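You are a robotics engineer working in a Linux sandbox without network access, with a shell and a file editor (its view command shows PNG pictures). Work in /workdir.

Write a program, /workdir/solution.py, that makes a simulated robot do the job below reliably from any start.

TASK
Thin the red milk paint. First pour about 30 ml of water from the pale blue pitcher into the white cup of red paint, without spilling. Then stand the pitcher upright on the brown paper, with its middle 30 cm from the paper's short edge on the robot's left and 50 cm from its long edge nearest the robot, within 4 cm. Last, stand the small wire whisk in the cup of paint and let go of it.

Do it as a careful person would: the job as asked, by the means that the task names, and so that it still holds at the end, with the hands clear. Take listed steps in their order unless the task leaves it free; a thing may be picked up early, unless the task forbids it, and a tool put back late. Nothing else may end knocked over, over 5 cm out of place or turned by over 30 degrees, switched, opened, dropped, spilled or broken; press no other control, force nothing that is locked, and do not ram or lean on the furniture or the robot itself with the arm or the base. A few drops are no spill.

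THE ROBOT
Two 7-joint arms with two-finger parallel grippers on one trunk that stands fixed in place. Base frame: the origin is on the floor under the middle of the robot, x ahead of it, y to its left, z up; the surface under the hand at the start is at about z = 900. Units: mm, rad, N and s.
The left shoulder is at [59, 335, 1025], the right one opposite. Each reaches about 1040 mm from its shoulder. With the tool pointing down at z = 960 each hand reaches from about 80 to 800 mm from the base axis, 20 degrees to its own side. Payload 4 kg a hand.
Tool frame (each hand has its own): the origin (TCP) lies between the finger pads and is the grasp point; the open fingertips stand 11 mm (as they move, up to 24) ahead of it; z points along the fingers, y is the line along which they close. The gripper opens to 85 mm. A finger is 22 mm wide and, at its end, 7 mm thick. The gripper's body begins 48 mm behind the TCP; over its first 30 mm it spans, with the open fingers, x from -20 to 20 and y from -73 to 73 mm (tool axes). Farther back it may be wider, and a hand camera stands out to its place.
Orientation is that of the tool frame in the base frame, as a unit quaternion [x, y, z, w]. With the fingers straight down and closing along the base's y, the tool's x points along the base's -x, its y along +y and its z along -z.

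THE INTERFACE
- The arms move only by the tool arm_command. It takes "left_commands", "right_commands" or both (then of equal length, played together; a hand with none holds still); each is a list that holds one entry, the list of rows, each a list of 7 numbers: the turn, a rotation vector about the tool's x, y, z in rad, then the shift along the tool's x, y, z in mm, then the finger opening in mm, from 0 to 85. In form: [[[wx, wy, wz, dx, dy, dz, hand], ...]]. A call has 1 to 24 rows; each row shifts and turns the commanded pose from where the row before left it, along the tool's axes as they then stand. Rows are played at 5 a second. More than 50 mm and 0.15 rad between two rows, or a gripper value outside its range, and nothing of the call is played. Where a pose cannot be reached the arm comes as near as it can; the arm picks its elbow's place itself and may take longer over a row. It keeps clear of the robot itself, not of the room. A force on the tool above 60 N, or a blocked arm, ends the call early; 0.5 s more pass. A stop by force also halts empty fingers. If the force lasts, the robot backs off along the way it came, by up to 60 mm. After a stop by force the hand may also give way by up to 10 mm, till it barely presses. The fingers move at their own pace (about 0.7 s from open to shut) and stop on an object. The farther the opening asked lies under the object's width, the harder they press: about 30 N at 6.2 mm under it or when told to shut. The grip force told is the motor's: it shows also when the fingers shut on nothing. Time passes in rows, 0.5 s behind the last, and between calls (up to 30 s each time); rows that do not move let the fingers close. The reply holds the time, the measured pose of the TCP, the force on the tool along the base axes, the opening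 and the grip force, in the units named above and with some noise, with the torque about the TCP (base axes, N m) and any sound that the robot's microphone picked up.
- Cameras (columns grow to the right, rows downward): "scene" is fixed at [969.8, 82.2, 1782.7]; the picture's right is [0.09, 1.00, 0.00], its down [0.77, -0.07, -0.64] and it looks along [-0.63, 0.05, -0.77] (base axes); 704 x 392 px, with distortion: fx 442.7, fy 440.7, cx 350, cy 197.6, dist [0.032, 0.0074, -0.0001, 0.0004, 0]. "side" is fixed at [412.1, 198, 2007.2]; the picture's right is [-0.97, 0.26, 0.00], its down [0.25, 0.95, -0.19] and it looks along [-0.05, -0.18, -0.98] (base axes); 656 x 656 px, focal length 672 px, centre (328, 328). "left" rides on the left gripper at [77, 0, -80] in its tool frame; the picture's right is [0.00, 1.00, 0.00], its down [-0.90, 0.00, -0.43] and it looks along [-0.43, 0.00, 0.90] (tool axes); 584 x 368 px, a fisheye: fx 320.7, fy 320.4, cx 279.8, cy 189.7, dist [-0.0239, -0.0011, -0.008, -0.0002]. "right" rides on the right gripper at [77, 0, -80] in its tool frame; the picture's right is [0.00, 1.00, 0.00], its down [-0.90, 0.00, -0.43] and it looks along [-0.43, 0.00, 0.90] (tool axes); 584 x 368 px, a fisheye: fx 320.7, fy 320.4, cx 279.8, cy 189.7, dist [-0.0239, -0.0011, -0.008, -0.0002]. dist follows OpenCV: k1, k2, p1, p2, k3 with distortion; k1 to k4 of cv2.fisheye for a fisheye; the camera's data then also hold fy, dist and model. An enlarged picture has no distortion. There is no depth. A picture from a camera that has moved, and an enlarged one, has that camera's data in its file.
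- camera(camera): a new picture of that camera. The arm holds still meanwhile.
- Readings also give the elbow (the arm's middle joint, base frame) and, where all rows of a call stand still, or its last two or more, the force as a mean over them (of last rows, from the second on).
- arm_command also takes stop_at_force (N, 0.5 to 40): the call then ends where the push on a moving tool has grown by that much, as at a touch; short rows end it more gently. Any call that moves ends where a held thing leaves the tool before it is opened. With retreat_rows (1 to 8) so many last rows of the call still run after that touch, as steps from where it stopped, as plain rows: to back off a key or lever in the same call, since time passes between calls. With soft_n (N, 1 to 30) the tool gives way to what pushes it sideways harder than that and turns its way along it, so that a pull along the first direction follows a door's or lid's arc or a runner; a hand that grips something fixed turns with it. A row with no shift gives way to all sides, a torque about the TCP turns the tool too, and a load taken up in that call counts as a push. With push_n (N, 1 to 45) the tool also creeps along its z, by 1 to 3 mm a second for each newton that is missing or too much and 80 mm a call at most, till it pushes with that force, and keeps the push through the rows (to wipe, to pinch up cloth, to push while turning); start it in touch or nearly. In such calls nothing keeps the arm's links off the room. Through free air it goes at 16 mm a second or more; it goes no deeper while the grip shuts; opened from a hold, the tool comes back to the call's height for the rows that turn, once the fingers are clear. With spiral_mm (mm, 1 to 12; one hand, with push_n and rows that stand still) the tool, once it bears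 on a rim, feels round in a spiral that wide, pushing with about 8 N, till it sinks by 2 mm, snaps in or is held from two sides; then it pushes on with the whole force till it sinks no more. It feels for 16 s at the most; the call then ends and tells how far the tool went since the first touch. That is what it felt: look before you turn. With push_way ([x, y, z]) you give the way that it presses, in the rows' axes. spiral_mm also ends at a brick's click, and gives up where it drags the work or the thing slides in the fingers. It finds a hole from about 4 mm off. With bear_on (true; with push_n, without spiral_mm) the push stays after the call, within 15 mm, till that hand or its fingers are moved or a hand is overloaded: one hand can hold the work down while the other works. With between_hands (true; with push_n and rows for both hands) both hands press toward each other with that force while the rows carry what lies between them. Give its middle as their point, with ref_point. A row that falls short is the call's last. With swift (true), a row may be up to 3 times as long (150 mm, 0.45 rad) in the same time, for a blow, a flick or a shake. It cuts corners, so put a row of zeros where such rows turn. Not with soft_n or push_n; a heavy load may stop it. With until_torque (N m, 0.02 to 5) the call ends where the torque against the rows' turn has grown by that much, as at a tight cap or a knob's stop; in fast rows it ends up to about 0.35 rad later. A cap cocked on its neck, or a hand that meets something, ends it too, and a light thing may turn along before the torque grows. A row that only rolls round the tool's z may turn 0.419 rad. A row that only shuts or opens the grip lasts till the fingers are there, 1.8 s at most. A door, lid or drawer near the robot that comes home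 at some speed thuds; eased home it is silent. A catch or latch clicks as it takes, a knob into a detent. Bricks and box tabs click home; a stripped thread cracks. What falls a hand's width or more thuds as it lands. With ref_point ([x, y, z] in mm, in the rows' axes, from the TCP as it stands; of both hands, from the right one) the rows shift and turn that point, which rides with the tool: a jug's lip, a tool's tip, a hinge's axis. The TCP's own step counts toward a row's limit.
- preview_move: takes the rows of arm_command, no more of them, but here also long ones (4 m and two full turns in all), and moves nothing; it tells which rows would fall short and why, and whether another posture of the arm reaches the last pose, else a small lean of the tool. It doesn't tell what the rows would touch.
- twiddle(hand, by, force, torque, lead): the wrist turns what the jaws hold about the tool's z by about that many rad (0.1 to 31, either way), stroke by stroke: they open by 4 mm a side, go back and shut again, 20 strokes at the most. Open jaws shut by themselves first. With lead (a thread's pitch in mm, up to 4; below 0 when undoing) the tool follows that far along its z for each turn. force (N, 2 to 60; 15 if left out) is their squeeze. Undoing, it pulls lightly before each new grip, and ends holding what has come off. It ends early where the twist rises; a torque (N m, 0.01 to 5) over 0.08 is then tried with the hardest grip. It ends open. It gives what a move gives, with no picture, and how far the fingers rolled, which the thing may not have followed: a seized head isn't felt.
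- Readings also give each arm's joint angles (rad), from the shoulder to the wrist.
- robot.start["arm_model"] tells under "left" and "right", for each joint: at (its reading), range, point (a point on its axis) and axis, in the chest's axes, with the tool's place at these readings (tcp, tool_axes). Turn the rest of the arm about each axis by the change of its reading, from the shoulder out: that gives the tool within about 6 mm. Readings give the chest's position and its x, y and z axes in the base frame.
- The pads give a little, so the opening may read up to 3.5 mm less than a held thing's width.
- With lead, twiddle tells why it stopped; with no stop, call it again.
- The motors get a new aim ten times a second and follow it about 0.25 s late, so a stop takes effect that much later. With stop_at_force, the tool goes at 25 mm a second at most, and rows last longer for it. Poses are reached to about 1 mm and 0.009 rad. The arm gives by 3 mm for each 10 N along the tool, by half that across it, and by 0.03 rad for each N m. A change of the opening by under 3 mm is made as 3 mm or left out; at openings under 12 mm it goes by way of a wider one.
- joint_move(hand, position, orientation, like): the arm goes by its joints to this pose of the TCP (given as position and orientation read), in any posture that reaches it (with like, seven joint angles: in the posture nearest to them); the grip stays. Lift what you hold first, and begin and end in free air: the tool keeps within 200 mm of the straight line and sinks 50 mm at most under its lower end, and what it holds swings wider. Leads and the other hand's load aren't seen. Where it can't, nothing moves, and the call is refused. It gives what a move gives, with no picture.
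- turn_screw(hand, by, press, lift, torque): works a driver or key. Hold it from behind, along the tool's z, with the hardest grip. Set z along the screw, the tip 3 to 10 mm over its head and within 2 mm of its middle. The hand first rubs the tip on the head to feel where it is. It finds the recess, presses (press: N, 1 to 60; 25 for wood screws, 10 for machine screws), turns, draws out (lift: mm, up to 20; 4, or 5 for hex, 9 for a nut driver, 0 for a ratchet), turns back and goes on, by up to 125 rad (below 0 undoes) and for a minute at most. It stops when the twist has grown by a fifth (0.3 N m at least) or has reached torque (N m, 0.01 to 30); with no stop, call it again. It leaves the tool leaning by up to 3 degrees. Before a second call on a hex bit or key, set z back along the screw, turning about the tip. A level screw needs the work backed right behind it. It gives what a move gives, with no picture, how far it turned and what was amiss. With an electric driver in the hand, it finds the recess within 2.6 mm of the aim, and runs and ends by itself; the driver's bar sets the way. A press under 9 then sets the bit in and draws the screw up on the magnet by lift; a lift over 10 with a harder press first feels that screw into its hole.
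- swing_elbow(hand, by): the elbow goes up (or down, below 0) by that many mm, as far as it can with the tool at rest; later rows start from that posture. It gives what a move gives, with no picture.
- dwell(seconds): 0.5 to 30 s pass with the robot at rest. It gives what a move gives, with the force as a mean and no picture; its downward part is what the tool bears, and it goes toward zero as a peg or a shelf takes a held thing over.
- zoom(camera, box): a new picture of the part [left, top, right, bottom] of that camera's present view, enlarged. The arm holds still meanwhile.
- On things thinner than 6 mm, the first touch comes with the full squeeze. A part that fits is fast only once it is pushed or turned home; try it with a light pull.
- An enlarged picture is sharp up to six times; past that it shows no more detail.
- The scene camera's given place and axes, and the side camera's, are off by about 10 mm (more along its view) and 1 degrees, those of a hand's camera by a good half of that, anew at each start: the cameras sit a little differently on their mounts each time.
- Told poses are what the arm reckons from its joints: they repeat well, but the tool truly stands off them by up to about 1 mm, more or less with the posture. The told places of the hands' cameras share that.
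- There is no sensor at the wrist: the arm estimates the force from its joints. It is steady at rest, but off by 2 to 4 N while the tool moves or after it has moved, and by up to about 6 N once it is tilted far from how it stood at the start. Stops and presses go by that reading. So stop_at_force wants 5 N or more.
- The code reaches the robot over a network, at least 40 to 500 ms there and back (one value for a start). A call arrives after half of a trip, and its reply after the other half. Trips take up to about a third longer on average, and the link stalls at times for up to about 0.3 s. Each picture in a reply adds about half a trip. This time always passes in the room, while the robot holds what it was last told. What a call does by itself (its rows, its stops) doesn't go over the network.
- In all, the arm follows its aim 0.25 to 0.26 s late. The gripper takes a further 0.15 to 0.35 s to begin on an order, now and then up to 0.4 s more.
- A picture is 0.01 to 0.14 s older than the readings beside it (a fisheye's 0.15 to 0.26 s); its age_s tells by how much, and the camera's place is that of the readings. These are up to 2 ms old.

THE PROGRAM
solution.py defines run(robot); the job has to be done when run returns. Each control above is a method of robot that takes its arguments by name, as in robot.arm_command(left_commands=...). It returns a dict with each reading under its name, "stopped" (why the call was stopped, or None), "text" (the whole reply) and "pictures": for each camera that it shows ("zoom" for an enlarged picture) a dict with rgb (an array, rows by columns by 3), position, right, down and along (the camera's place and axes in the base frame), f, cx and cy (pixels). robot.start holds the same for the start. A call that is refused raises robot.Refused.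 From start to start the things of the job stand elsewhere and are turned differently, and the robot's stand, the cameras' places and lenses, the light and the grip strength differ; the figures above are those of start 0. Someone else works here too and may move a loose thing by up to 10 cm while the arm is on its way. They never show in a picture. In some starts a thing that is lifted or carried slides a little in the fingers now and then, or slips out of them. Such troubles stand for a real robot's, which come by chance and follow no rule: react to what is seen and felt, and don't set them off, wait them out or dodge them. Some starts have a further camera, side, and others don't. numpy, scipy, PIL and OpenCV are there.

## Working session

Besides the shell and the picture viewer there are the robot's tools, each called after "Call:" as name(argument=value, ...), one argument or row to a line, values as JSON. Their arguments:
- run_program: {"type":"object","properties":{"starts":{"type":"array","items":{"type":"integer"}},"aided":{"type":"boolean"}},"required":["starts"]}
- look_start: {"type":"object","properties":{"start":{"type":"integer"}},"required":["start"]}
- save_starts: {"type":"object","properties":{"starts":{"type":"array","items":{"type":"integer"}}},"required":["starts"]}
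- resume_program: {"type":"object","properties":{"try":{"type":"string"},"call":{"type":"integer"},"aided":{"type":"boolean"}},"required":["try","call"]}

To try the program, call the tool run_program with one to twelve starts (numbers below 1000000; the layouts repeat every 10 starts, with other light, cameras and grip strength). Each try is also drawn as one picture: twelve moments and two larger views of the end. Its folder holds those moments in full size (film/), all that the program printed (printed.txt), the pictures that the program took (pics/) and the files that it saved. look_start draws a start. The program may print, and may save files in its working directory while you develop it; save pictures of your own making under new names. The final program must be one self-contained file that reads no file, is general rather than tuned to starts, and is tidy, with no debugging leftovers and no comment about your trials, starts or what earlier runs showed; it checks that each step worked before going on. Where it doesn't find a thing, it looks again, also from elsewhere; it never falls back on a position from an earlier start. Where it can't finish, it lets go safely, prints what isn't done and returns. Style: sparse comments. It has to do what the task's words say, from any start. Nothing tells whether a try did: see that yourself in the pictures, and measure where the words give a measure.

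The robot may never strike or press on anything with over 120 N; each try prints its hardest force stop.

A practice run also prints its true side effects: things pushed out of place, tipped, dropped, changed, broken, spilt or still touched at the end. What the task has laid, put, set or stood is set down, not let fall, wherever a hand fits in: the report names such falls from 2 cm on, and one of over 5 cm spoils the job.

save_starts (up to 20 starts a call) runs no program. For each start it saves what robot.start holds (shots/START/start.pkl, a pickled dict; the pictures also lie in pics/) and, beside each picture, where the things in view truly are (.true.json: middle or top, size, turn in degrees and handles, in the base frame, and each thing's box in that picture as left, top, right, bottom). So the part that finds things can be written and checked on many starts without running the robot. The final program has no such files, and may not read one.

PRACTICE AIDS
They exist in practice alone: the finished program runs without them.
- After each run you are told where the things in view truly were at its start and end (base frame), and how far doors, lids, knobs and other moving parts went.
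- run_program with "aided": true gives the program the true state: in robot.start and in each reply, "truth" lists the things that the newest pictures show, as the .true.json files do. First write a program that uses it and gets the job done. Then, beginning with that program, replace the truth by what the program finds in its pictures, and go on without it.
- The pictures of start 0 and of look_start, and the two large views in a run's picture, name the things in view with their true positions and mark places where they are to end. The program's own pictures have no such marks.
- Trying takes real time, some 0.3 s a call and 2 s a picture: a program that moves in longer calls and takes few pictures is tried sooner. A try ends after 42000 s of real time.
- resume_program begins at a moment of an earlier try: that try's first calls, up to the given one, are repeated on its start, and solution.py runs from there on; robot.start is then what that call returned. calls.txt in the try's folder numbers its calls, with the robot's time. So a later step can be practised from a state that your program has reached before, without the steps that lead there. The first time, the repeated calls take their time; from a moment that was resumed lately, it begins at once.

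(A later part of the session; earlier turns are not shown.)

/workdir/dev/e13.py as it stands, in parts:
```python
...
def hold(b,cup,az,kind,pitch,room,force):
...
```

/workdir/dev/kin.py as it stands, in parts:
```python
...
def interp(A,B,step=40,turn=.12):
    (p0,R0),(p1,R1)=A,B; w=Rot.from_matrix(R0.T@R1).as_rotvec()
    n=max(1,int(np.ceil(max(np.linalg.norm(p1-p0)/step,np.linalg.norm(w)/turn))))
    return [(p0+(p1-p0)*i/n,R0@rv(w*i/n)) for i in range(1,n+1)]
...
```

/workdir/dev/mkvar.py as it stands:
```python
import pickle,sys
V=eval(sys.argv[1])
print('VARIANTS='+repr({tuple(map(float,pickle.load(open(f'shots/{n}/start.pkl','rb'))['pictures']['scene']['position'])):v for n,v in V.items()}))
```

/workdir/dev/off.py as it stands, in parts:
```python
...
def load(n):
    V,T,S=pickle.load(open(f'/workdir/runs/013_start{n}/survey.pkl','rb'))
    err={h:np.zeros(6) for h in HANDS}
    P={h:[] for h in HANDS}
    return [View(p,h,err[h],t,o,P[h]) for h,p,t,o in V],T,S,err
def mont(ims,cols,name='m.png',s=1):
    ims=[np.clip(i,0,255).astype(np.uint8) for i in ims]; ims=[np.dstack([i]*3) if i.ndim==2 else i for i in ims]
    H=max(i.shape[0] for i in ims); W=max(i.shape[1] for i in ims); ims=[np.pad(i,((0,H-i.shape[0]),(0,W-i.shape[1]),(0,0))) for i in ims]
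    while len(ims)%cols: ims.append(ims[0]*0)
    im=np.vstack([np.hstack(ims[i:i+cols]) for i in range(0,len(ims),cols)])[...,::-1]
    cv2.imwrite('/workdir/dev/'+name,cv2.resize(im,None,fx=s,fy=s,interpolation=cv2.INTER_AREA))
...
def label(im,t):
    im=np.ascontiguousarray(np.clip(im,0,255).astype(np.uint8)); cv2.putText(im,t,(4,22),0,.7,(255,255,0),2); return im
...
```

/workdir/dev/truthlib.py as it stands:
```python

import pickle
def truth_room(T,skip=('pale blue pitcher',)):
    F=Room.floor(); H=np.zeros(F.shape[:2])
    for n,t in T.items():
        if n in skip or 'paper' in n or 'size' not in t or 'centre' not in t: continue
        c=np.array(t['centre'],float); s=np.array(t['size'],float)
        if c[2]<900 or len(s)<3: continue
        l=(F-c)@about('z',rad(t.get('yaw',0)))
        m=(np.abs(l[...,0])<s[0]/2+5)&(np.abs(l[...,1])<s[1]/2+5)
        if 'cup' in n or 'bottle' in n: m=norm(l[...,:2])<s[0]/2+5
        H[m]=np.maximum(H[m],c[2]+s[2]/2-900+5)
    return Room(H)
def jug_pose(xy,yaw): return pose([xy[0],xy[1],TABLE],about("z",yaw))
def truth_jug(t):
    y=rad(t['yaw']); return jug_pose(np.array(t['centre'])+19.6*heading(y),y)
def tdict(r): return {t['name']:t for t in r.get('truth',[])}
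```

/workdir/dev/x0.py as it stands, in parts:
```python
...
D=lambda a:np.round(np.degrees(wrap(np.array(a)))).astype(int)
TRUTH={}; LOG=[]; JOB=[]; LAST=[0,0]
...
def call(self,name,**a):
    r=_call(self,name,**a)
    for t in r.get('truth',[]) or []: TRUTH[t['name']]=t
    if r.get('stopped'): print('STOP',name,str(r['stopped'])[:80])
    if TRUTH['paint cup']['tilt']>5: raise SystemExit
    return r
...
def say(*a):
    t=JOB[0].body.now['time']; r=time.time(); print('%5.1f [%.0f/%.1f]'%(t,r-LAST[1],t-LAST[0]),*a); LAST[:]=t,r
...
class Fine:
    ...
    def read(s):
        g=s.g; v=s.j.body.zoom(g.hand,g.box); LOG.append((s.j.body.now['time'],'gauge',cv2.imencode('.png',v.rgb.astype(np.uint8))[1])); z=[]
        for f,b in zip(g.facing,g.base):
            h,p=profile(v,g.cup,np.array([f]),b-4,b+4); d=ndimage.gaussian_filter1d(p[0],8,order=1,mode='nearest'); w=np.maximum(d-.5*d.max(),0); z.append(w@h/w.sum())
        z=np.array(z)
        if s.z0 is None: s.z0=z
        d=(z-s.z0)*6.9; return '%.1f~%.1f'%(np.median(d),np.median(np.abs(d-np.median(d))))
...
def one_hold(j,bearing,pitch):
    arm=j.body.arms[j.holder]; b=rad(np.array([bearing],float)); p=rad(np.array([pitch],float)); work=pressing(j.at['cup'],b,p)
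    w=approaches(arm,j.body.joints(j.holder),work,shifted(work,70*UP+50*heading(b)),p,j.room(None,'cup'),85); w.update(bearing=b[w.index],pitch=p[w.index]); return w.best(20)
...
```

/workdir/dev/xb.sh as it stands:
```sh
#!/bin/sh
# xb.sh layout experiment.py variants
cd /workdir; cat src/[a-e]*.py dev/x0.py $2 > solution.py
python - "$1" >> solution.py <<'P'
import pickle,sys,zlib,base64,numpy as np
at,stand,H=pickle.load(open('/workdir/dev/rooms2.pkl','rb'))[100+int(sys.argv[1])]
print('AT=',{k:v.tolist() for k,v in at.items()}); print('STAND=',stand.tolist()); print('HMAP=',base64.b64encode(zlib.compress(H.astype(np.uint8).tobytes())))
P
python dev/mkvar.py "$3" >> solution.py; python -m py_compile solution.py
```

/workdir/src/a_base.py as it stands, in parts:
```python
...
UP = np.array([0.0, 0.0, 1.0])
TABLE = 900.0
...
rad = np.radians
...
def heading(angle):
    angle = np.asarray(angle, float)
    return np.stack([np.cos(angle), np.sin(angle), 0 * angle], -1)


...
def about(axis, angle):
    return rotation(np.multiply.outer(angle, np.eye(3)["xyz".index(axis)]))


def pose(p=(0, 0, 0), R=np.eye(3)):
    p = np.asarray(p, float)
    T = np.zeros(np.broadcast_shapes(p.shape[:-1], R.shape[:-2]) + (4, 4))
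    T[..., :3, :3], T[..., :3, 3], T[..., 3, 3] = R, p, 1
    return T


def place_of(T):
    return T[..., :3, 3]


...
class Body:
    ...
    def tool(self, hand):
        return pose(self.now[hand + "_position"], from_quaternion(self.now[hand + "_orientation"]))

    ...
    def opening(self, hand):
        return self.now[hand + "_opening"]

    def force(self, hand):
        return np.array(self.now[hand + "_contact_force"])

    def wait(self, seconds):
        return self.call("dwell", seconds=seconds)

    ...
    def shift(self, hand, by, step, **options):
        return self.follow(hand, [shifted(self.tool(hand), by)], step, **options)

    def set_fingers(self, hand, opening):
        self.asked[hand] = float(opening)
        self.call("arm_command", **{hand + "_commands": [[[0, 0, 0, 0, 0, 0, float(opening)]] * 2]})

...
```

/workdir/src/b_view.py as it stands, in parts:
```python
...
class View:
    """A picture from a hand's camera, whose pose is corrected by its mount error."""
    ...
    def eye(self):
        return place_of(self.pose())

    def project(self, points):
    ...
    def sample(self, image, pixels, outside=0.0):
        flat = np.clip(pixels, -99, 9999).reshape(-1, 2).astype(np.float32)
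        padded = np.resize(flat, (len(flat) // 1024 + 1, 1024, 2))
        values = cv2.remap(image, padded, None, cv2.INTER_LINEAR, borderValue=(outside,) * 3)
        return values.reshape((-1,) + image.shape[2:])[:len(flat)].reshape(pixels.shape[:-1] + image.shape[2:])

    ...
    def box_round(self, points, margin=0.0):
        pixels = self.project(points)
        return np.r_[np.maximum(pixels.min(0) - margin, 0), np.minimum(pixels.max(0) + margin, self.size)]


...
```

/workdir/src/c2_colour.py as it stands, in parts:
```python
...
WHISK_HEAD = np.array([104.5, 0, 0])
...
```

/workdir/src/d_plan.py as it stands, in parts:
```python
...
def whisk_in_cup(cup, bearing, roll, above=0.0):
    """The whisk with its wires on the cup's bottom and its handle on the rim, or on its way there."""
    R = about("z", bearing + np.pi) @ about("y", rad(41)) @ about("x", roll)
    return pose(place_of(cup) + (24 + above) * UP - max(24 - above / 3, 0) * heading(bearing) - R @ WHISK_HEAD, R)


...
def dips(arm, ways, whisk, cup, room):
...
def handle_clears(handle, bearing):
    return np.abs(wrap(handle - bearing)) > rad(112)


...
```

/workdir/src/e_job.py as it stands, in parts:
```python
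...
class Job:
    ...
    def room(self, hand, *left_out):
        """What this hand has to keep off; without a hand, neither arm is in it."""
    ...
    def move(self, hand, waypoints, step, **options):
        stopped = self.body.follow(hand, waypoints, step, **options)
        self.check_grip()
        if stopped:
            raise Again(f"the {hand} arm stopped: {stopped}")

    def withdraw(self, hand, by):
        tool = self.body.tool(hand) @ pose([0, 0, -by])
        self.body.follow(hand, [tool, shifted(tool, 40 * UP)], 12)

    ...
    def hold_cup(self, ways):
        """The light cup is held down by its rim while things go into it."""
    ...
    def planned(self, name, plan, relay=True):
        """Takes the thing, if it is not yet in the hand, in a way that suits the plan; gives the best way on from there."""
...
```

```bash
cd /workdir; cat > dev/t33.py <<'E'
exec(open('/workdir/dev/off.py').read())
ims=[]
for n in sys.argv[1].split(','):
    L=[(t,g,cv2.GaussianBlur(cv2.imdecode(p,1).astype(np.float32),(0,0),1.2)) for t,g,p in pickle.load(open('/workdir/runs/%s/log.pkl'%n,'rb')) if g!='gauge']
    for t,g,im in L[int(sys.argv[3]):]:
        d=np.log(im+5)-np.log(L[0][2]+5); d=d[...,0]-d[...,1]; d-=np.median(d); ims.append(label(np.dstack([60+1200*d]*3),'%s %s %.0f'%(n[9:],g,t)))
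mont(ims,len(L)-int(sys.argv[3]),s=float(sys.argv[2]))
E
python dev/t33.py 032_start2,032_start72,032_start12,032_start102,032_start62 .42 2
```

```text
(no output)
```

View /workdir/dev/m.png

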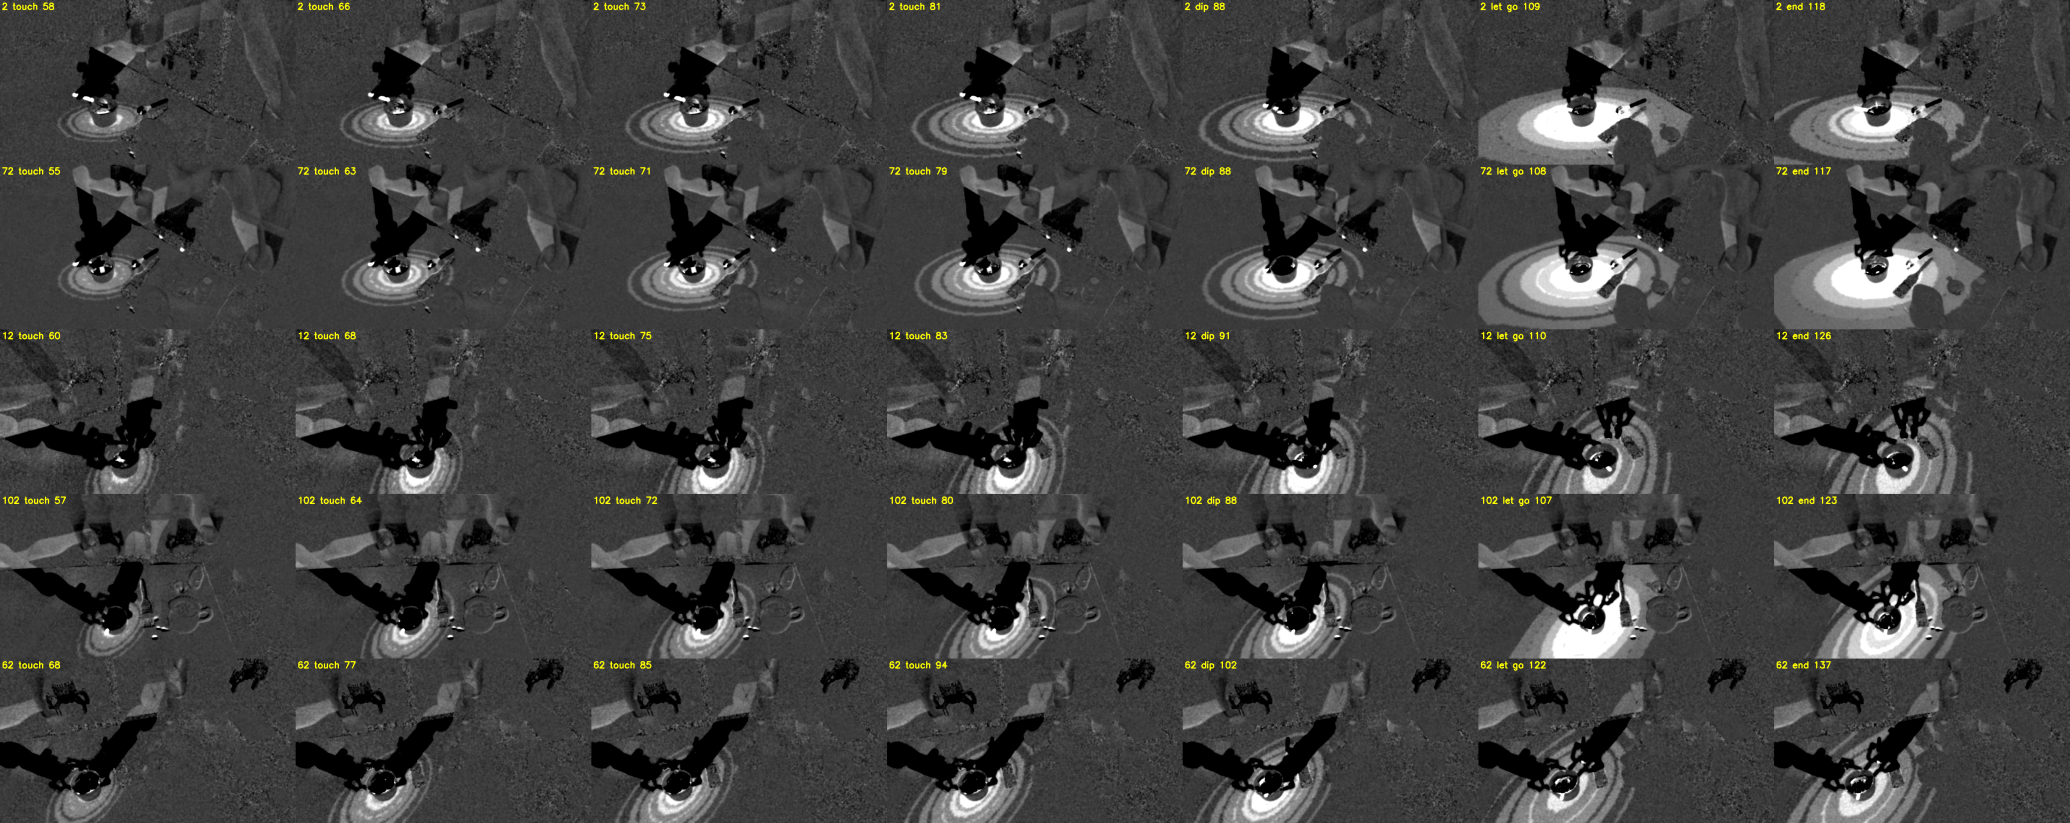

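```bash
cd /workdir; cat > dev/t34.py <<'E'
exec(open('/workdir/dev/off.py').read())
np.set_printoptions(linewidth=200,suppress=True,precision=2)
def amounts(run,cup,show=False):
    n=int(run.split('start')[1]); S=pickle.load(open('/workdir/shots/%d/start.pkl'%n,'rb'))
    v=View(S['pictures']['scene'],'scene',np.zeros(6),np.eye(4),0,[])
    L=[(t,g,cv2.GaussianBlur(cv2.imdecode(p,1).astype(np.float32),(0,0),1.)) for t,g,p in pickle.load(open('/workdir/runs/%s/log.pkl'%run,'rb')) if g!='gauge']
    r=np.arange(0,600,4.)+2; P=np.r_[cup,TABLE]+r[:,None,None]*heading(rad(np.arange(0,360,2.))); px=v.project(P)
    ok=(px>2).all(-1)&(px<v.size-2).all(-1)&(P[...,0]>185)&(P[...,0]<875)&(P[...,1]<300)
    A=np.log(v.sample(L[0][2],px)+5); ref=np.median(A[ok&(r[:,None]<300)],0); ok&=(np.abs((A-ref)[...,0]-(A-ref)[...,2])<.1)&(np.abs(A-ref)[...,1]<.4)
    out=[]
    for t,g,im in L[1:]:
        d=np.log(v.sample(im,px)+5)-A; m=ok&(np.abs(d[...,1]-np.median(d[...,1][ok]))<.3); e=d[...,0]-d[...,1]
        prof=np.array([np.median(e[i][m[i]]) if m[i].sum()>8 else np.nan for i in range(len(r))]); good=~np.isnan(prof)&(r>70); prof=np.interp(r,r[good],prof[good]); prof-=np.median(prof[r>480])
        prof[np.abs(prof)<.006]=0; out.append('%s %.1f'%(g,(prof*2*np.pi*r*4)[r<480].sum()/3000))
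        if show: print((prof[15:110:2]*100).round().astype(int))
    print(n,*out,sep=' | ')
for run in sorted(glob.glob('/workdir/runs/'+sys.argv[1]+'*'),key=lambda s:int(s.split('start')[1])): amounts(run.split('/')[-1],eval(sys.argv[2]),len(sys.argv)>3)
E
python -W ignore dev/t34.py 032 "(521,-184)"; python -W ignore dev/t34.py 032_start72 "(521,-184)" 1
```

```text
2 | taken 0.0 | touch 0.8 | touch 1.7 | touch 2.3 | touch 2.9 | dip 3.8 | let go 13.2 | end 7.3
12 | taken -0.0 | touch 0.6 | touch 1.4 | touch 1.7 | touch 1.9 | dip 2.7 | let go 2.7 | end 3.7
22 | taken 0.0 | touch 0.9 | touch 1.8 | touch 2.4 | touch 3.1 | dip 4.2 | let go 13.7 | end 8.7
32 | taken 0.0 | touch 0.8 | touch 1.4 | touch 2.2 | touch 2.8 | dip 3.2 | let go 4.0 | end 6.1
42 | taken 0.0 | touch 0.9 | touch 1.5 | touch 2.3 | touch 3.1 | dip 3.8 | let go 4.3 | end 6.0
52 | taken 0.0 | touch 0.7 | touch 1.3 | touch 2.0 | touch 3.0 | dip 4.1 | let go 5.5 | end 7.2
62 | taken 0.0 | touch 0.7 | touch 1.3 | touch 2.0 | touch 2.6 | dip 3.1 | let go 3.1 | end 2.8
72 | taken 0.0 | touch 0.9 | touch 1.7 | touch 2.4 | touch 3.1 | dip 3.9 | let go 11.8 | end 14.0
82 | taken 0.0 | touch 0.9 | touch 1.9 | touch 2.3 | touch 2.7 | dip 3.6 | let go 8.7 | end 8.9
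92 | taken 0.9 | touch 1.5 | touch 2.2 | touch 2.9 | touch 3.5 | dip 4.2 | let go 16.0 | end 17.3
102 | taken 0.0 | touch 0.8 | touch 1.8 | touch 2.0 | touch 2.5 | dip 3.5 | let go 9.7 | end 7.3
112 | taken 0.0 | touch 0.9 | touch 1.7 | touch 1.5 | touch 1.7 | dip 1.7 | let go 10.2 | end 11.5
[0 0 0 0 0 0 0 0 0 0 0 0 0 0 0 0 0 0 0 0 0 0 0 0 0 0 0 0 0 0 0 0 0 0 0 0 0 0 0 0 0 0 0 0 0 0 0 0]
[6 6 6 6 5 5 4 2 2 1 1 1 0 0 0 0 0 0 0 0 0 0 0 0 0 0 0 0 0 0 0 0 0 0 0 0 0 0 0 0 0 0 0 0 0 0 0 0]
[8 8 8 8 7 6 7 6 5 3 3 3 2 2 1 1 1 0 0 0 0 0 0 0 0 0 0 0 0 0 0 0 0 0 0 0 0 0 0 0 0 0 0 0 0 0 0 0]
[10 10 10  9  9  8  7  6  5  6  6  4  3  2  2  3  2  2  1  1  0  0  0  0  0  0  0  0  0  0  0  0  0  0  0  0  0  0  0  0  0  0  0  0  0  0  0  0]
[13 13 13 11  9 10  8  7  6  5  6  6  5  5  4  2  3  3  3  2  1  1  1  0  0  0  0  0  0  0  0  0  0  0  0  0  0  0  0  0  0  0  0  0  0  0  0  0]
[11 11 11 14 13  9 10  9  7  7  7  6  6  6  6  5  5  4  4  3  2  2  2  1  1  1  1  0  0  0  0  0  0  0  0  0  0  0  0  0  0  0  0  0  0  0  0  0]
[22 22 22 21 21 21 20 17 15 13 12 12 12 12 12 11 10 10  8  7  6  6  5  5  5  5  5  5  5  5  5  4  4  4  3  2  2  3  2  1  2  3  4  3  2  1  0  0]
[22 22 22 21 21 20 20 19 18 17 14 12 12 12 12 12 11 10 10  9  7  6  6  6  6  6  5  5  5  5  5  5  5  5  5  5  5  4  4  4  4  4  4  4  3  3  0  0]
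72 | taken 0.0 | touch 0.9 | touch 1.7 | touch 2.4 | touch 3.1 | dip 3.9 | let go 11.8 | end 14.0
```

```bash
cd /workdir; cat > dev/x2.py <<'E'
DEFAULT=dict(touches=7,dip=6,gentle=True,letgo=True,release=None,soon=False,film=False)
def state(j):
    f=j.body.force(j.holder); c=TRUTH['paint cup']; return 'Fz%.0f z=%.1f cup %d,%d/%d'%(f[2]-j.unloaded,j.body.tool(j.holder)[2,3],*c['centre'][:2],c['yaw'])
def experiment(j,V):
    b=j.body
    j.hold_cup(one_hold(j,-120,8)); say('pressed')
    def plan(ways,whisk):
        ways=dips(b.arms['left'],ways,whisk,j.at['cup'],j.room('left','whisk')); return ways(handle_clears(ways.handle,j.hold.bearing))
    way=j.planned('whisk',plan); say('whisk',D(way.handle),D(way.roll),b.opening('left'))
    j.move('left',way.path[:-1]@j.grip,22); fine=Fine(j); say('ready',state(j))
    at=lambda above: whisk_in_cup(j.at['cup'],way.handle,way.roll,above)@j.grip
    def shot(tag):
        v=View(b.robot.start['pictures']['scene'],'scene',np.zeros(6),np.eye(4),0,[]); box=v.box_round(place_of(j.at['cup'])[None]+25*UP,50)
        p=b.call('zoom',camera='scene',box=[int(x) for x in box])['pictures']['zoom']; LOG.append((b.now['time'],tag,cv2.imencode('.png',np.ascontiguousarray(p['rgb']))[1]))
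    R=[]
    for k in range(V['touches']):
        if V['film'] and k==0: shot('before')
        j.move('left',[at(31)],10)
        if V['film'] and k==0:
            for _ in range(4): shot('in')
        j.move('left',[at(60)],10); b.wait(5); R.append(fine.read())
    say('touches',*R)
    if not V['dip']: return
    end=at(0)
    if V['gentle']:
        Rw=about('z',way.handle+np.pi)@about('y',rad(37.5))@about('x',way.roll); end=pose(place_of(j.at['cup'])+20.5*UP-26*heading(way.handle)-Rw@WHISK_HEAD,Rw)@j.grip
    j.move('left',[at(12),end],V['dip'],turn=.03); say('dip',b.force('left'),TRUTH['mini whisk']['centre'])
    if not V['letgo']:
        for _ in range(4): b.wait(2); say('held',fine.read())
        return
    j.held=None; b.set_fingers('left',22); a=fine.read(); say('open',a,TRUTH['mini whisk']['centre'])
    if not V['soon']:
        j.withdraw('left',70); say('away',fine.read(),TRUTH['mini whisk']['centre'])
        for _ in range(3): b.wait(3); say('waited',fine.read())
    if V['release']:
        b.shift(j.holder,14*UP,V['release']); say('lifted',state(j))
        if V['soon']: j.withdraw('left',70)
        b.wait(5); say('end',state(j))
E
dev/xb.sh 2 dev/x2.py "{2:dict(letgo=False),12:dict(gentle=False),22:{},32:dict(film=True),42:dict(release=1),52:dict(release=14),62:dict(release=1,soon=True),72:dict(release=14,soon=True),82:dict(dip=16,release=5),92:dict(dip=2,release=5),102:dict(touches=10,dip=0,film=True),112:dict(release=14)}"
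```

```text
(no output)
```

Call:
run_program(
  starts=[2,12,22,32,42,52,62,72,82,92,102,112],
  aided=true,
)

```text
start 2: the program ran to its end; ended at 125 s after 69 calls; force stops 0; side effects: spilled 6 ml, which were soaked up; paint cup is still touched; whisk is still touched; picture: runs/033_start2/film.png
truly, at the start (base frame, mm): pale blue pitcher middle [535.0, 141.0, 978.0], turned -105.0 degrees; paint cup middle [521.0, -184.0, 938.0], turned 108.0 degrees; papered table top top [540.0, -400.0, 900.0], turned -90.0 degrees; mini whisk middle [316.0, -99.0, 912.0], turned -6.0 degrees; bottle cap middle [326.0, 223.0, 1030.0], turned -28.0 degrees; bonding agent bottle middle [326.0, 223.0, 967.0], turned -28.0 degrees; used measuring scoop middle [356.0, 131.0, 918.0], turned -90.0 degrees; two-inch paint brush middle [405.0, -43.0, 907.0], turned 4.0 degrees
truly, at the end (base frame, mm): pale blue pitcher middle [535.0, 140.0, 978.0], turned -105.0 degrees; paint cup middle [521.0, -185.0, 938.0], turned 108.0 degrees; papered table top top [540.0, -400.0, 900.0], turned -90.0 degrees; mini whisk middle [548.0, -187.0, 963.0], turned -180.0 degrees; two-inch paint brush middle [405.0, -43.0, 907.0], turned 4.0 degrees; kraft paper sheet middle [534.0, -416.0, 900.0], its own corners [[171.0, 310.0, 900.0], [165.0, -1139.0, 900.0], [887.0, -1144.0, 900.0], [887.0, 335.0, 900.0]], 100% lying open; half-painted board middle [504.0, -525.0, 910.0], turned -21.0 degrees; used measuring scoop middle [356.0, 130.0, 918.0], turned -90.0 degrees

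start 12: the program ran to its end; ended at 129 s after 71 calls; force stops 0; side effects: spilled 6 ml, which were soaked up; paint cup is still touched; picture: runs/033_start12/film.png
truly, at the start (base frame, mm): pale blue pitcher middle [535.0, 141.0, 978.0], turned -105.0 degrees; paint cup middle [521.0, -184.0, 938.0], turned 108.0 degrees; papered table top top [540.0, -400.0, 900.0], turned -90.0 degrees; mini whisk middle [316.0, -99.0, 912.0], turned -6.0 degrees; bottle cap middle [326.0, 223.0, 1030.0], turned -28.0 degrees; bonding agent bottle middle [326.0, 223.0, 967.0], turned -28.0 degrees; used measuring scoop middle [356.0, 131.0, 918.0], turned -90.0 degrees; two-inch paint brush middle [405.0, -43.0, 907.0], turned 4.0 degrees; kraft paper sheet middle [534.0, -416.0, 900.0], its own corners [[172.0, 311.0, 900.0], [165.0, -1139.0, 900.0], [887.0, -1144.0, 900.0], [888.0, 335.0, 900.0]], 100% lying open; half-painted board middle [504.0, -525.0, 910.0], turned -21.0 degrees
truly, at the end (base frame, mm): pale blue pitcher middle [535.0, 141.0, 978.0], turned -105.0 degrees; paint cup middle [521.0, -184.0, 938.0], turned 108.0 degrees; papered table top top [540.0, -400.0, 900.0], turned -90.0 degrees; mini whisk middle [544.0, -187.0, 960.0], turned 179.0 degrees; two-inch paint brush middle [405.0, -43.0, 907.0], turned 4.0 degrees; kraft paper sheet middle [534.0, -416.0, 900.0], its own corners [[172.0, 310.0, 900.0], [165.0, -1139.0, 900.0], [887.0, -1144.0, 900.0], [888.0, 335.0, 900.0]], 100% lying open; half-painted board middle [504.0, -525.0, 910.0], turned -21.0 degrees; used measuring scoop middle [356.0, 131.0, 918.0], turned -90.0 degrees; bottle cap middle [326.0, 223.0, 1030.0], turned -28.0 degrees

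start 22: the program ran to its end; ended at 125 s after 71 calls; force stops 0; side effects: spilled 7 ml, which were soaked up; paint cup is still touched; picture: runs/033_start22/film.png
truly, at the start (base frame, mm): pale blue pitcher middle [535.0, 141.0, 978.0], turned -105.0 degrees; paint cup middle [521.0, -184.0, 938.0], turned 108.0 degrees; papered table top top [540.0, -400.0, 900.0], turned -90.0 degrees; mini whisk middle [316.0, -99.0, 912.0], turned -6.0 degrees; bottle cap middle [326.0, 223.0, 1030.0], turned -28.0 degrees; bonding agent bottle middle [326.0, 223.0, 967.0], turned -28.0 degrees; used measuring scoop middle [356.0, 131.0, 918.0], turned -90.0 degrees; two-inch paint brush middle [405.0, -43.0, 907.0], turned 4.0 degrees; kraft paper sheet middle [534.0, -416.0, 900.0], its own corners [[172.0, 311.0, 900.0], [165.0, -1139.0, 900.0], [887.0, -1144.0, 900.0], [888.0, 335.0, 900.0]], 100% lying open
truly, at the end (base frame, mm): pale blue pitcher middle [534.0, 140.0, 978.0], turned -104.0 degrees; paint cup middle [521.0, -184.0, 938.0], turned 108.0 degrees; papered table top top [540.0, -400.0, 900.0], turned -90.0 degrees; mini whisk middle [545.0, -188.0, 960.0], turned -179.0 degrees; two-inch paint brush middle [405.0, -43.0, 907.0], turned 4.0 degrees; kraft paper sheet middle [534.0, -416.0, 900.0], its own corners [[171.0, 310.0, 900.0], [165.0, -1139.0, 900.0], [887.0, -1144.0, 900.0], [887.0, 336.0, 900.0]], 100% lying open; half-painted board middle [504.0, -524.0, 910.0], turned -21.0 degrees; used measuring scoop middle [356.0, 130.0, 918.0], turned -90.0 degrees; bottle cap middle [325.0, 222.0, 1030.0], turned -28.0 degrees

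start 32: the program ran to its end; ended at 134 s after 76 calls; force stops 0; side effects: spilled 6 ml, which were soaked up; paint cup is still touched; picture: runs/033_start32/film.png
truly, at the start (base frame, mm): pale blue pitcher middle [535.0, 141.0, 978.0], turned -105.0 degrees; paint cup middle [521.0, -184.0, 938.0], turned 108.0 degrees; papered table top top [540.0, -400.0, 900.0], turned -90.0 degrees; mini whisk middle [316.0, -99.0, 912.0], turned -6.0 degrees; bottle cap middle [326.0, 223.0, 1030.0], turned -28.0 degrees; bonding agent bottle middle [326.0, 223.0, 967.0], turned -28.0 degrees; used measuring scoop middle [356.0, 131.0, 918.0], turned -90.0 degrees; two-inch paint brush middle [405.0, -43.0, 907.0], turned 4.0 degrees; kraft paper sheet middle [534.0, -416.0, 900.0], its own corners [[172.0, 311.0, 900.0], [165.0, -1139.0, 900.0], [887.0, -1144.0, 900.0], [888.0, 335.0, 900.0]], 100% lying open
truly, at the end (base frame, mm): pale blue pitcher middle [535.0, 141.0, 978.0], turned -105.0 degrees; paint cup middle [521.0, -185.0, 938.0], turned 108.0 degrees; papered table top top [540.0, -400.0, 900.0], turned -90.0 degrees; mini whisk middle [545.0, -185.0, 960.0], turned 180.0 degrees; two-inch paint brush middle [405.0, -43.0, 907.0], turned 4.0 degrees; kraft paper sheet middle [534.0, -416.0, 900.0], its own corners [[172.0, 311.0, 900.0], [165.0, -1139.0, 900.0], [887.0, -1144.0, 900.0], [888.0, 335.0, 900.0]], 100% lying open; half-painted board middle [504.0, -525.0, 910.0], turned -21.0 degrees; used measuring scoop middle [356.0, 131.0, 918.0], turned -90.0 degrees; bottle cap middle [326.0, 223.0, 1030.0], turned -28.0 degrees

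start 42: the program ran to its end; ended at 134 s after 72 calls; force stops 0; side effects: spilled 8 ml, which were soaked up; picture: runs/033_start42/film.png
truly, at the start (base frame, mm): pale blue pitcher middle [535.0, 141.0, 978.0], turned -105.0 degrees; paint cup middle [521.0, -184.0, 938.0], turned 108.0 degrees; papered table top top [540.0, -400.0, 900.0], turned -90.0 degrees; mini whisk middle [316.0, -99.0, 912.0], turned -6.0 degrees; bottle cap middle [326.0, 223.0, 1030.0], turned -28.0 degrees; bonding agent bottle middle [326.0, 223.0, 967.0], turned -28.0 degrees; used measuring scoop middle [356.0, 131.0, 918.0], turned -90.0 degrees; two-inch paint brush middle [405.0, -43.0, 907.0], turned 4.0 degrees; kraft paper sheet middle [534.0, -416.0, 900.0], its own corners [[172.0, 311.0, 900.0], [165.0, -1139.0, 900.0], [887.0, -1144.0, 900.0], [888.0, 335.0, 900.0]], 100% lying open
truly, at the end (base frame, mm): pale blue pitcher middle [534.0, 140.0, 978.0], turned -104.0 degrees; paint cup middle [521.0, -184.0, 938.0], turned 108.0 degrees; papered table top top [540.0, -400.0, 900.0], turned -90.0 degrees; mini whisk middle [546.0, -189.0, 960.0], turned -179.0 degrees; two-inch paint brush middle [405.0, -44.0, 907.0], turned 4.0 degrees; kraft paper sheet middle [534.0, -416.0, 900.0], its own corners [[171.0, 310.0, 900.0], [165.0, -1139.0, 900.0], [887.0, -1144.0, 900.0], [887.0, 336.0, 900.0]], 100% lying open; half-painted board middle [504.0, -524.0, 910.0], turned -21.0 degrees; used measuring scoop middle [356.0, 130.0, 918.0], turned -90.0 degrees; bottle cap middle [325.0, 222.0, 1030.0], turned -28.0 degrees

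start 52: the program ran to its end; ended at 158 s after 70 calls; force stops 0; side effects: spilled 9 ml, which were soaked up; picture: runs/033_start52/film.png
truly, at the start (base frame, mm): pale blue pitcher middle [535.0, 141.0, 978.0], turned -105.0 degrees; paint cup middle [521.0, -184.0, 938.0], turned 108.0 degrees; papered table top top [540.0, -400.0, 900.0], turned -90.0 degrees; mini whisk middle [316.0, -99.0, 912.0], turned -6.0 degrees; bottle cap middle [326.0, 223.0, 1030.0], turned -28.0 degrees; bonding agent bottle middle [326.0, 223.0, 967.0], turned -28.0 degrees; used measuring scoop middle [356.0, 131.0, 918.0], turned -90.0 degrees; two-inch paint brush middle [405.0, -43.0, 907.0], turned 4.0 degrees; kraft paper sheet middle [534.0, -416.0, 900.0], its own corners [[172.0, 311.0, 900.0], [165.0, -1139.0, 900.0], [887.0, -1144.0, 900.0], [888.0, 335.0, 900.0]], 100% lying open; half-painted board middle [504.0, -525.0, 910.0], turned -21.0 degrees
truly, at the end (base frame, mm): pale blue pitcher middle [535.0, 141.0, 978.0], turned -105.0 degrees; paint cup middle [521.0, -184.0, 938.0], turned 101.0 degrees; papered table top top [540.0, -400.0, 900.0], turned -90.0 degrees; mini whisk middle [545.0, -184.0, 960.0], turned 177.0 degrees; two-inch paint brush middle [405.0, -43.0, 907.0], turned 4.0 degrees; kraft paper sheet middle [534.0, -416.0, 900.0], its own corners [[172.0, 311.0, 900.0], [165.0, -1139.0, 900.0], [887.0, -1144.0, 900.0], [888.0, 335.0, 900.0]], 100% lying open; half-painted board middle [504.0, -525.0, 910.0], turned -21.0 degrees; used measuring scoop middle [356.0, 131.0, 918.0], turned -90.0 degrees; bottle cap middle [326.0, 223.0, 1030.0], turned -28.0 degrees

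start 62: the program ran to its end; ended at 132 s after 65 calls; force stops 0; side effects: spilled 7 ml, which were soaked up; picture: runs/033_start62/film.png
truly, at the start (base frame, mm): pale blue pitcher middle [535.0, 141.0, 978.0], turned -105.0 degrees; paint cup middle [521.0, -184.0, 938.0], turned 108.0 degrees; papered table top top [540.0, -400.0, 900.0], turned -90.0 degrees; mini whisk middle [316.0, -99.0, 912.0], turned -6.0 degrees; white mixing cup middle [280.0, 495.0, 938.0], turned -90.0 degrees; kitchen scale tare button middle [238.0, 629.0, 919.0], slid to -0.0 (shut 0.0, open 2.0); powder spoon middle [475.0, 600.0, 909.0], turned -87.0 degrees; kitchen scale middle [320.0, 690.0, 909.0], turned -86.0 degrees; two-inch paint brush middle [405.0, -43.0, 907.0], turned 4.0 degrees; bottle cap middle [326.0, 223.0, 1030.0], turned -28.0 degrees; yellow mixing cup middle [580.0, 500.0, 938.0], turned -90.0 degrees; mixer switch middle [424.0, 822.0, 933.0], slid to 0.0 (shut 0.0, open 12.0); bonding agent bottle middle [326.0, 223.0, 967.0], turned -28.0 degrees; powder tub middle [590.0, 710.0, 943.0], turned -55.0 degrees; cordless paint mixer middle [423.0, 822.0, 915.0], turned -90.0 degrees; used measuring scoop middle [356.0, 131.0, 918.0], turned -90.0 degrees
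truly, at the end (base frame, mm): pale blue pitcher middle [535.0, 141.0, 978.0], turned -105.0 degrees; paint cup middle [521.0, -184.0, 938.0], turned 108.0 degrees; papered table top top [540.0, -400.0, 900.0], turned -90.0 degrees; mini whisk middle [545.0, -187.0, 960.0], turned -180.0 degrees; two-inch paint brush middle [405.0, -43.0, 907.0], turned 4.0 degrees; kraft paper sheet middle [534.0, -416.0, 900.0], its own corners [[172.0, 310.0, 900.0], [165.0, -1139.0, 900.0], [887.0, -1144.0, 900.0], [888.0, 335.0, 900.0]], 100% lying open; half-painted board middle [504.0, -524.0, 910.0], turned -21.0 degrees; used measuring scoop middle [356.0, 131.0, 918.0], turned -90.0 degrees; bottle cap middle [325.0, 223.0, 1030.0], turned -28.0 degrees; bonding agent bottle middle [326.0, 223.0, 967.0], turned -28.0 degrees
truly, parts that move: kitchen scale tare button slides from 0 (shut) to 2 (open) mm: -0 at the start, -0 to -0 on the way, -0 at the end; mixer switch slides from 0 (shut) to 12 (open) mm: 0 at the start, 0 to 0 on the way, 0 at the end

start 72: the program ran to its end; ended at 124 s after 65 calls; force stops 0; side effects: spilled 7 ml, which were soaked up; picture: runs/033_start72/film.png
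truly, at the start (base frame, mm): pale blue pitcher middle [535.0, 141.0, 978.0], turned -105.0 degrees; paint cup middle [521.0, -184.0, 938.0], turned 108.0 degrees; papered table top top [540.0, -400.0, 900.0], turned -90.0 degrees; mini whisk middle [316.0, -99.0, 912.0], turned -6.0 degrees; bottle cap middle [326.0, 223.0, 1030.0], turned -28.0 degrees; used measuring scoop middle [356.0, 131.0, 918.0], turned -90.0 degrees; bonding agent bottle middle [326.0, 223.0, 967.0], turned -28.0 degrees; two-inch paint brush middle [405.0, -43.0, 907.0], turned 4.0 degrees
truly, at the end (base frame, mm): pale blue pitcher middle [535.0, 141.0, 978.0], turned -105.0 degrees; paint cup middle [521.0, -184.0, 938.0], turned 106.0 degrees; papered table top top [540.0, -400.0, 900.0], turned -90.0 degrees; mini whisk middle [546.0, -184.0, 960.0], turned -180.0 degrees; two-inch paint brush middle [405.0, -43.0, 907.0], turned 4.0 degrees; kraft paper sheet middle [534.0, -416.0, 900.0], its own corners [[172.0, 311.0, 900.0], [165.0, -1139.0, 900.0], [887.0, -1144.0, 900.0], [888.0, 335.0, 900.0]], 100% lying open; half-painted board middle [504.0, -525.0, 910.0], turned -21.0 degrees; used measuring scoop middle [356.0, 131.0, 918.0], turned -90.0 degrees; bottle cap middle [326.0, 223.0, 1030.0], turned -28.0 degrees

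start 82: the program ran to its end; ended at 144 s after 73 calls; force stops 0; side effects: spilled 7 ml, which were soaked up; picture: runs/033_start82/film.png
truly, at the start (base frame, mm): pale blue pitcher middle [535.0, 141.0, 978.0], turned -105.0 degrees; paint cup middle [521.0, -184.0, 938.0], turned 108.0 degrees; papered table top top [540.0, -400.0, 900.0], turned -90.0 degrees; mini whisk middle [316.0, -99.0, 912.0], turned -6.0 degrees; bottle cap middle [326.0, 223.0, 1030.0], turned -28.0 degrees; bonding agent bottle middle [326.0, 223.0, 967.0], turned -28.0 degrees; used measuring scoop middle [356.0, 131.0, 918.0], turned -90.0 degrees; two-inch paint brush middle [405.0, -43.0, 907.0], turned 4.0 degrees; kraft paper sheet middle [534.0, -416.0, 900.0], its own corners [[172.0, 311.0, 900.0], [165.0, -1139.0, 900.0], [887.0, -1144.0, 900.0], [888.0, 335.0, 900.0]], 100% lying open
truly, at the end (base frame, mm): pale blue pitcher middle [534.0, 140.0, 978.0], turned -105.0 degrees; paint cup middle [521.0, -184.0, 938.0], turned 108.0 degrees; papered table top top [540.0, -400.0, 900.0], turned -90.0 degrees; mini whisk middle [545.0, -185.0, 960.0], turned 180.0 degrees; two-inch paint brush middle [405.0, -44.0, 907.0], turned 4.0 degrees; kraft paper sheet middle [534.0, -416.0, 900.0], its own corners [[171.0, 310.0, 900.0], [165.0, -1139.0, 900.0], [887.0, -1144.0, 900.0], [887.0, 336.0, 900.0]], 100% lying open; half-painted board middle [504.0, -524.0, 910.0], turned -21.0 degrees; used measuring scoop middle [356.0, 130.0, 918.0], turned -90.0 degrees; bottle cap middle [325.0, 222.0, 1030.0], turned -28.0 degrees

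start 92: the program ran to its end; ended at 148 s after 74 calls; force stops 0; side effects: spilled 7 ml, which were soaked up; picture: runs/033_start92/film.png
truly, at the start (base frame, mm): pale blue pitcher middle [535.0, 141.0, 978.0], turned -105.0 degrees; paint cup middle [521.0, -184.0, 938.0], turned 108.0 degrees; papered table top top [540.0, -400.0, 900.0], turned -90.0 degrees; mini whisk middle [316.0, -99.0, 912.0], turned -6.0 degrees; bottle cap middle [326.0, 223.0, 1030.0], turned -28.0 degrees; bonding agent bottle middle [326.0, 223.0, 967.0], turned -28.0 degrees; used measuring scoop middle [356.0, 131.0, 918.0], turned -90.0 degrees; two-inch paint brush middle [405.0, -43.0, 907.0], turned 4.0 degrees; kraft paper sheet middle [534.0, -416.0, 900.0], its own corners [[172.0, 311.0, 900.0], [165.0, -1139.0, 900.0], [887.0, -1144.0, 900.0], [888.0, 335.0, 900.0]], 100% lying open
truly, at the end (base frame, mm): pale blue pitcher middle [534.0, 140.0, 978.0], turned -104.0 degrees; paint cup middle [521.0, -185.0, 938.0], turned 108.0 degrees; papered table top top [540.0, -400.0, 900.0], turned -90.0 degrees; mini whisk middle [545.0, -186.0, 960.0], turned 180.0 degrees; two-inch paint brush middle [405.0, -44.0, 907.0], turned 4.0 degrees; kraft paper sheet middle [534.0, -416.0, 900.0], its own corners [[171.0, 309.0, 900.0], [166.0, -1140.0, 900.0], [888.0, -1144.0, 900.0], [887.0, 336.0, 900.0]], 100% lying open; half-painted board middle [504.0, -525.0, 910.0], turned -21.0 degrees; used measuring scoop middle [356.0, 130.0, 918.0], turned -90.0 degrees; bottle cap middle [325.0, 222.0, 1030.0], turned -28.0 degrees

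start 102: the program ran to its end; ended at 134 s after 77 calls; force stops 0; side effects: spilled 7 ml, which were soaked up; paint cup is still touched; whisk is still touched; picture: runs/033_start102/film.png
truly, at the start (base frame, mm): pale blue pitcher middle [535.0, 141.0, 978.0], turned -105.0 degrees; paint cup middle [521.0, -184.0, 938.0], turned 108.0 degrees; papered table top top [540.0, -400.0, 900.0], turned -90.0 degrees; mini whisk middle [316.0, -99.0, 912.0], turned -6.0 degrees; bottle cap middle [326.0, 223.0, 1030.0], turned -28.0 degrees; bonding agent bottle middle [326.0, 223.0, 967.0], turned -28.0 degrees; used measuring scoop middle [356.0, 131.0, 918.0], turned -90.0 degrees; two-inch paint brush middle [405.0, -43.0, 907.0], turned 4.0 degrees; kraft paper sheet middle [534.0, -416.0, 900.0], its own corners [[172.0, 311.0, 900.0], [165.0, -1139.0, 900.0], [887.0, -1144.0, 900.0], [888.0, 335.0, 900.0]], 100% lying open
truly, at the end (base frame, mm): pale blue pitcher middle [534.0, 140.0, 978.0], turned -104.0 degrees; paint cup middle [521.0, -185.0, 938.0], turned 108.0 degrees; papered table top top [540.0, -400.0, 900.0], turned -90.0 degrees; mini whisk middle [569.0, -189.0, 1029.0], turned -177.0 degrees; two-inch paint brush middle [405.0, -44.0, 907.0], turned 4.0 degrees; kraft paper sheet middle [534.0, -416.0, 900.0], its own corners [[170.0, 309.0, 900.0], [165.0, -1140.0, 900.0], [887.0, -1144.0, 900.0], [886.0, 336.0, 900.0]], 100% lying open; half-painted board middle [504.0, -525.0, 910.0], turned -21.0 degrees; used measuring scoop middle [355.0, 130.0, 918.0], turned -90.0 degrees

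start 112: the program ran to its end; ended at 147 s after 73 calls; force stops 0; side effects: spilled 7 ml, which were soaked up; picture: runs/033_start112/film.png
truly, at the start (base frame, mm): pale blue pitcher middle [535.0, 141.0, 978.0], turned -105.0 degrees; paint cup middle [521.0, -184.0, 938.0], turned 108.0 degrees; papered table top top [540.0, -400.0, 900.0], turned -90.0 degrees; mini whisk middle [316.0, -99.0, 912.0], turned -6.0 degrees; bottle cap middle [326.0, 223.0, 1030.0], turned -28.0 degrees; bonding agent bottle middle [326.0, 223.0, 967.0], turned -28.0 degrees; used measuring scoop middle [356.0, 131.0, 918.0], turned -90.0 degrees; two-inch paint brush middle [405.0, -43.0, 907.0], turned 4.0 degrees; kraft paper sheet middle [534.0, -416.0, 900.0], its own corners [[172.0, 311.0, 900.0], [165.0, -1139.0, 900.0], [887.0, -1144.0, 900.0], [888.0, 335.0, 900.0]], 100% lying open
truly, at the end (base frame, mm): pale blue pitcher middle [535.0, 141.0, 978.0], turned -105.0 degrees; paint cup middle [520.0, -187.0, 938.0], turned 111.0 degrees; papered table top top [540.0, -400.0, 900.0], turned -90.0 degrees; mini whisk middle [544.0, -183.0, 960.0], turned -174.0 degrees; two-inch paint brush middle [405.0, -43.0, 907.0], turned 4.0 degrees; kraft paper sheet middle [534.0, -416.0, 900.0], its own corners [[172.0, 311.0, 900.0], [165.0, -1139.0, 900.0], [887.0, -1144.0, 900.0], [888.0, 335.0, 900.0]], 100% lying open; half-painted board middle [504.0, -524.0, 910.0], turned -21.0 degrees; used measuring scoop middle [356.0, 131.0, 918.0], turned -90.0 degrees; bottle cap middle [326.0, 223.0, 1030.0], turned -28.0 degrees
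```

```bash
cd /workdir; for s in 2 12 22 32 42 52 62 72 82 92 102 112; do cat runs/033_start$s/out.txt | grep -v "ready\|pressed\|end real" | sed 's/ cup .*//; s/^ *[0-9.]* \[/[/; s/\.0,/,/g; s/~[0-9.]*//g' | cut -c1-90 | tr '\n' ' '; echo; done; python - <<'E'
exec(open('/workdir/dev/off.py').read())
ims=[]
for n in ('033_start32','033_start102'):
    for t,g,p in pickle.load(open('/workdir/runs/%s/log.pkl'%n,'rb')):
        if g!='gauge': im=cv2.imdecode(p,1); s=380/im.shape[0]; ims.append(label(cv2.resize(im,None,fx=s,fy=s,interpolation=cv2.INTER_AREA),'%s %.1f'%(g,t)))
mont(ims,5)
E
```

```text
{'letgo': False} [55/15.4] whisk 0 25 10.0 [167/60.0] touches -1.4 -1.4 -1.9 -3.0 -3.4 -4.0 -4.3 [52/3.1] dip [-0.3  1.5  2.2] [547, -187, 963.0] [7/2.5] held -8.9 [5/2.7] held -9.3 [5/2.7] held -9.4 [5/2.6] held -9.1 
{'gentle': False} STOP arm_command stopped in row 1 (left hand): the held thing left the tool; the commanded [55/14.7] whisk 0 25 10.0 [183/58.8] touches -0.5 -4.2 -1.7 -2.1 -5.9 -3.3 -4.2 [40/3.1] dip [ 0.4 -0.2  0.4] [547, -186, 969.0] [15/1.3] open -8.7 [544, -187, 960.0] [18/3.4] away -9.2 [544, -187, 960.0] [16/3.7] waited -9.5 [20/3.6] waited -9.8 [13/3.6] waited -9.5 
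{} [51/14.5] whisk 0 25 9.9 [259/59.5] touches -3.8 -5.4 -5.7 -7.2 -8.2 -8.4 -5.6 [58/3.1] dip [ 0.4 -2.4  4.7] [548, -189, 964.0] [19/1.8] open -10.8 [546, -188, 961.0] [15/2.8] away -11.8 [546, -188, 961.0] [11/3.7] waited -11.8 [9/3.7] waited -11.8 [14/3.6] waited -11.9 
{'film': True} [48/15.2] whisk 0 25 9.9 [176/65.4] touches -0.3 -1.6 -2.8 -3.0 -3.8 -4.4 -4.9 [53/3.5] dip [-1.  -2.2  1.8] [548, -185, 962.0] [19/1.4] open -10.3 [545, -185, 960.0] [19/2.8] away -10.4 [545, -185, 960.0] [21/3.9] waited -11.3 [20/3.9] waited -11.3 [21/3.9] waited -11.2 
{'release': 1} STOP arm_command stopped in row 1 (left hand): the held thing left the tool; the commanded [55/14.2] whisk 0 25 10.1 [318/60.3] touches -0.6 -5.0 -5.3 -5.6 -3.3 -3.7 -7.5 [44/3.2] dip [ 2.8 -2.4  2.4] [547, -190, 964.0] [15/1.6] open -8.9 [546, -190, 961.0] [14/2.8] away -10.0 [546, -190, 961.0] [13/3.7] waited -9.6 [10/3.7] waited -9.7 [13/3.7] waited -9.7 [25/3.7] lifted Fz-0 z=992.7 [4/5.5] end Fz-0 z=992.6 
{'release': 14} [64/17.5] whisk 0 25 9.9 [223/72.6] touches -3.6 -5.2 -5.2 -6.0 -3.8 -4.1 -4.8 [55/4.4] dip [ 1.5 -0.2 -1.1] [548, -185, 962.0] [21/2.1] open -9.6 [545, -185, 960.0] [21/3.8] away -11.0 [545, -185, 960.0] [19/4.6] waited -10.4 [21/4.6] waited -10.1 [24/4.7] waited -9.7 [25/2.1] lifted Fz-2 z=992.3 [164/5.9] end Fz-2 z=992.2 
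{'release': 1, 'soon': True} [58/17.0] whisk 0 50 9.9 [169/63.7] touches -0.7 -1.6 -2.2 -2.7 -3.1 -3.8 -4.8 [55/3.6] dip [ 1.6 -0.7  0.3] [547, -185, 962.0] [19/1.5] open -9.3 [545, -187, 960.0] [33/3.9] lifted Fz-0 z=991.9 [8/8.5] end Fz-0 z=991.8 
{'release': 14, 'soon': True} STOP arm_command stopped in row 11 (left hand): the force on the tool changed by as much a [52/15.0] whisk 0 25 9.9 [303/61.9] touches -4.7 -6.0 -6.0 -4.3 -5.4 -8.3 -9.2 [56/3.2] dip [ 3.1 -2.6  5.6] [547, -186, 963.0] [16/1.9] open -7.7 [546, -185, 960.0] [14/1.1] lifted Fz-2 z=994.0 [83/8.2] end Fz-1 z=994.2 
{'dip': 16, 'release': 5} [54/15.8] whisk 0 25 9.9 [191/65.1] touches -0.9 -1.9 -1.8 -3.0 -3.2 -7.5 -7.8 [40/2.3] dip [-1.6 -1.2  1.3] [546, -186, 962.0] [19/1.6] open -9.7 [545, -185, 960.0] [22/3.1] away -10.6 [545, -185, 960.0] [24/4.1] waited -10.7 [22/4.1] waited -10.7 [22/4.2] waited -10.9 [8/1.7] lifted Fz-2 z=992.7 [5/5.7] end Fz-2 z=992.7 
{'dip': 2, 'release': 5} [58/15.1] whisk 0 25 10.1 [188/65.0] touches -1.1 -1.2 -4.7 -2.6 -3.8 -4.4 -5.0 [36/8.9] dip [-1.4  2.5 -2.1] [547, -185, 962.0] [19/1.5] open -10.8 [545, -186, 960.0] [18/3.0] away -10.7 [545, -186, 960.0] [17/4.0] waited -10.6 [15/4.0] waited -10.6 [15/4.0] waited -11.2 [5/1.5] lifted Fz-1 z=992.6 [6/5.7] end Fz-1 z=992.5 
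{'touches': 10, 'dip': 0, 'film': True} STOP arm_command stopped in row 1 (left hand): the held thing left the tool; the commanded [51/14.5] whisk 0 25 9.9 [246/86.7] touches -0.9 -1.6 -2.4 -2.3 -2.9 -3.4 -3.7 -3.9 -4.1 -4.8 
{'release': 14} STOP arm_command stopped in row 11 (left hand): the force on the tool changed by as much a [62/16.3] whisk 0 25 10.0 [166/66.2] touches -0.9 -1.6 -2.4 -2.4 -2.8 -3.4 -4.0 [53/3.8] dip [ 0.8  1.  -1.7] [548, -184, 962.0] [20/1.5] open -8.9 [544, -183, 960.0] [20/3.1] away -9.7 [544, -183, 960.0] [22/4.1] waited -9.4 [21/4.2] waited -10.0 [18/4.1] waited -9.9 [22/1.5] lifted Fz-2 z=992.2 [73/5.8] end Fz-2 z=992.2 
```

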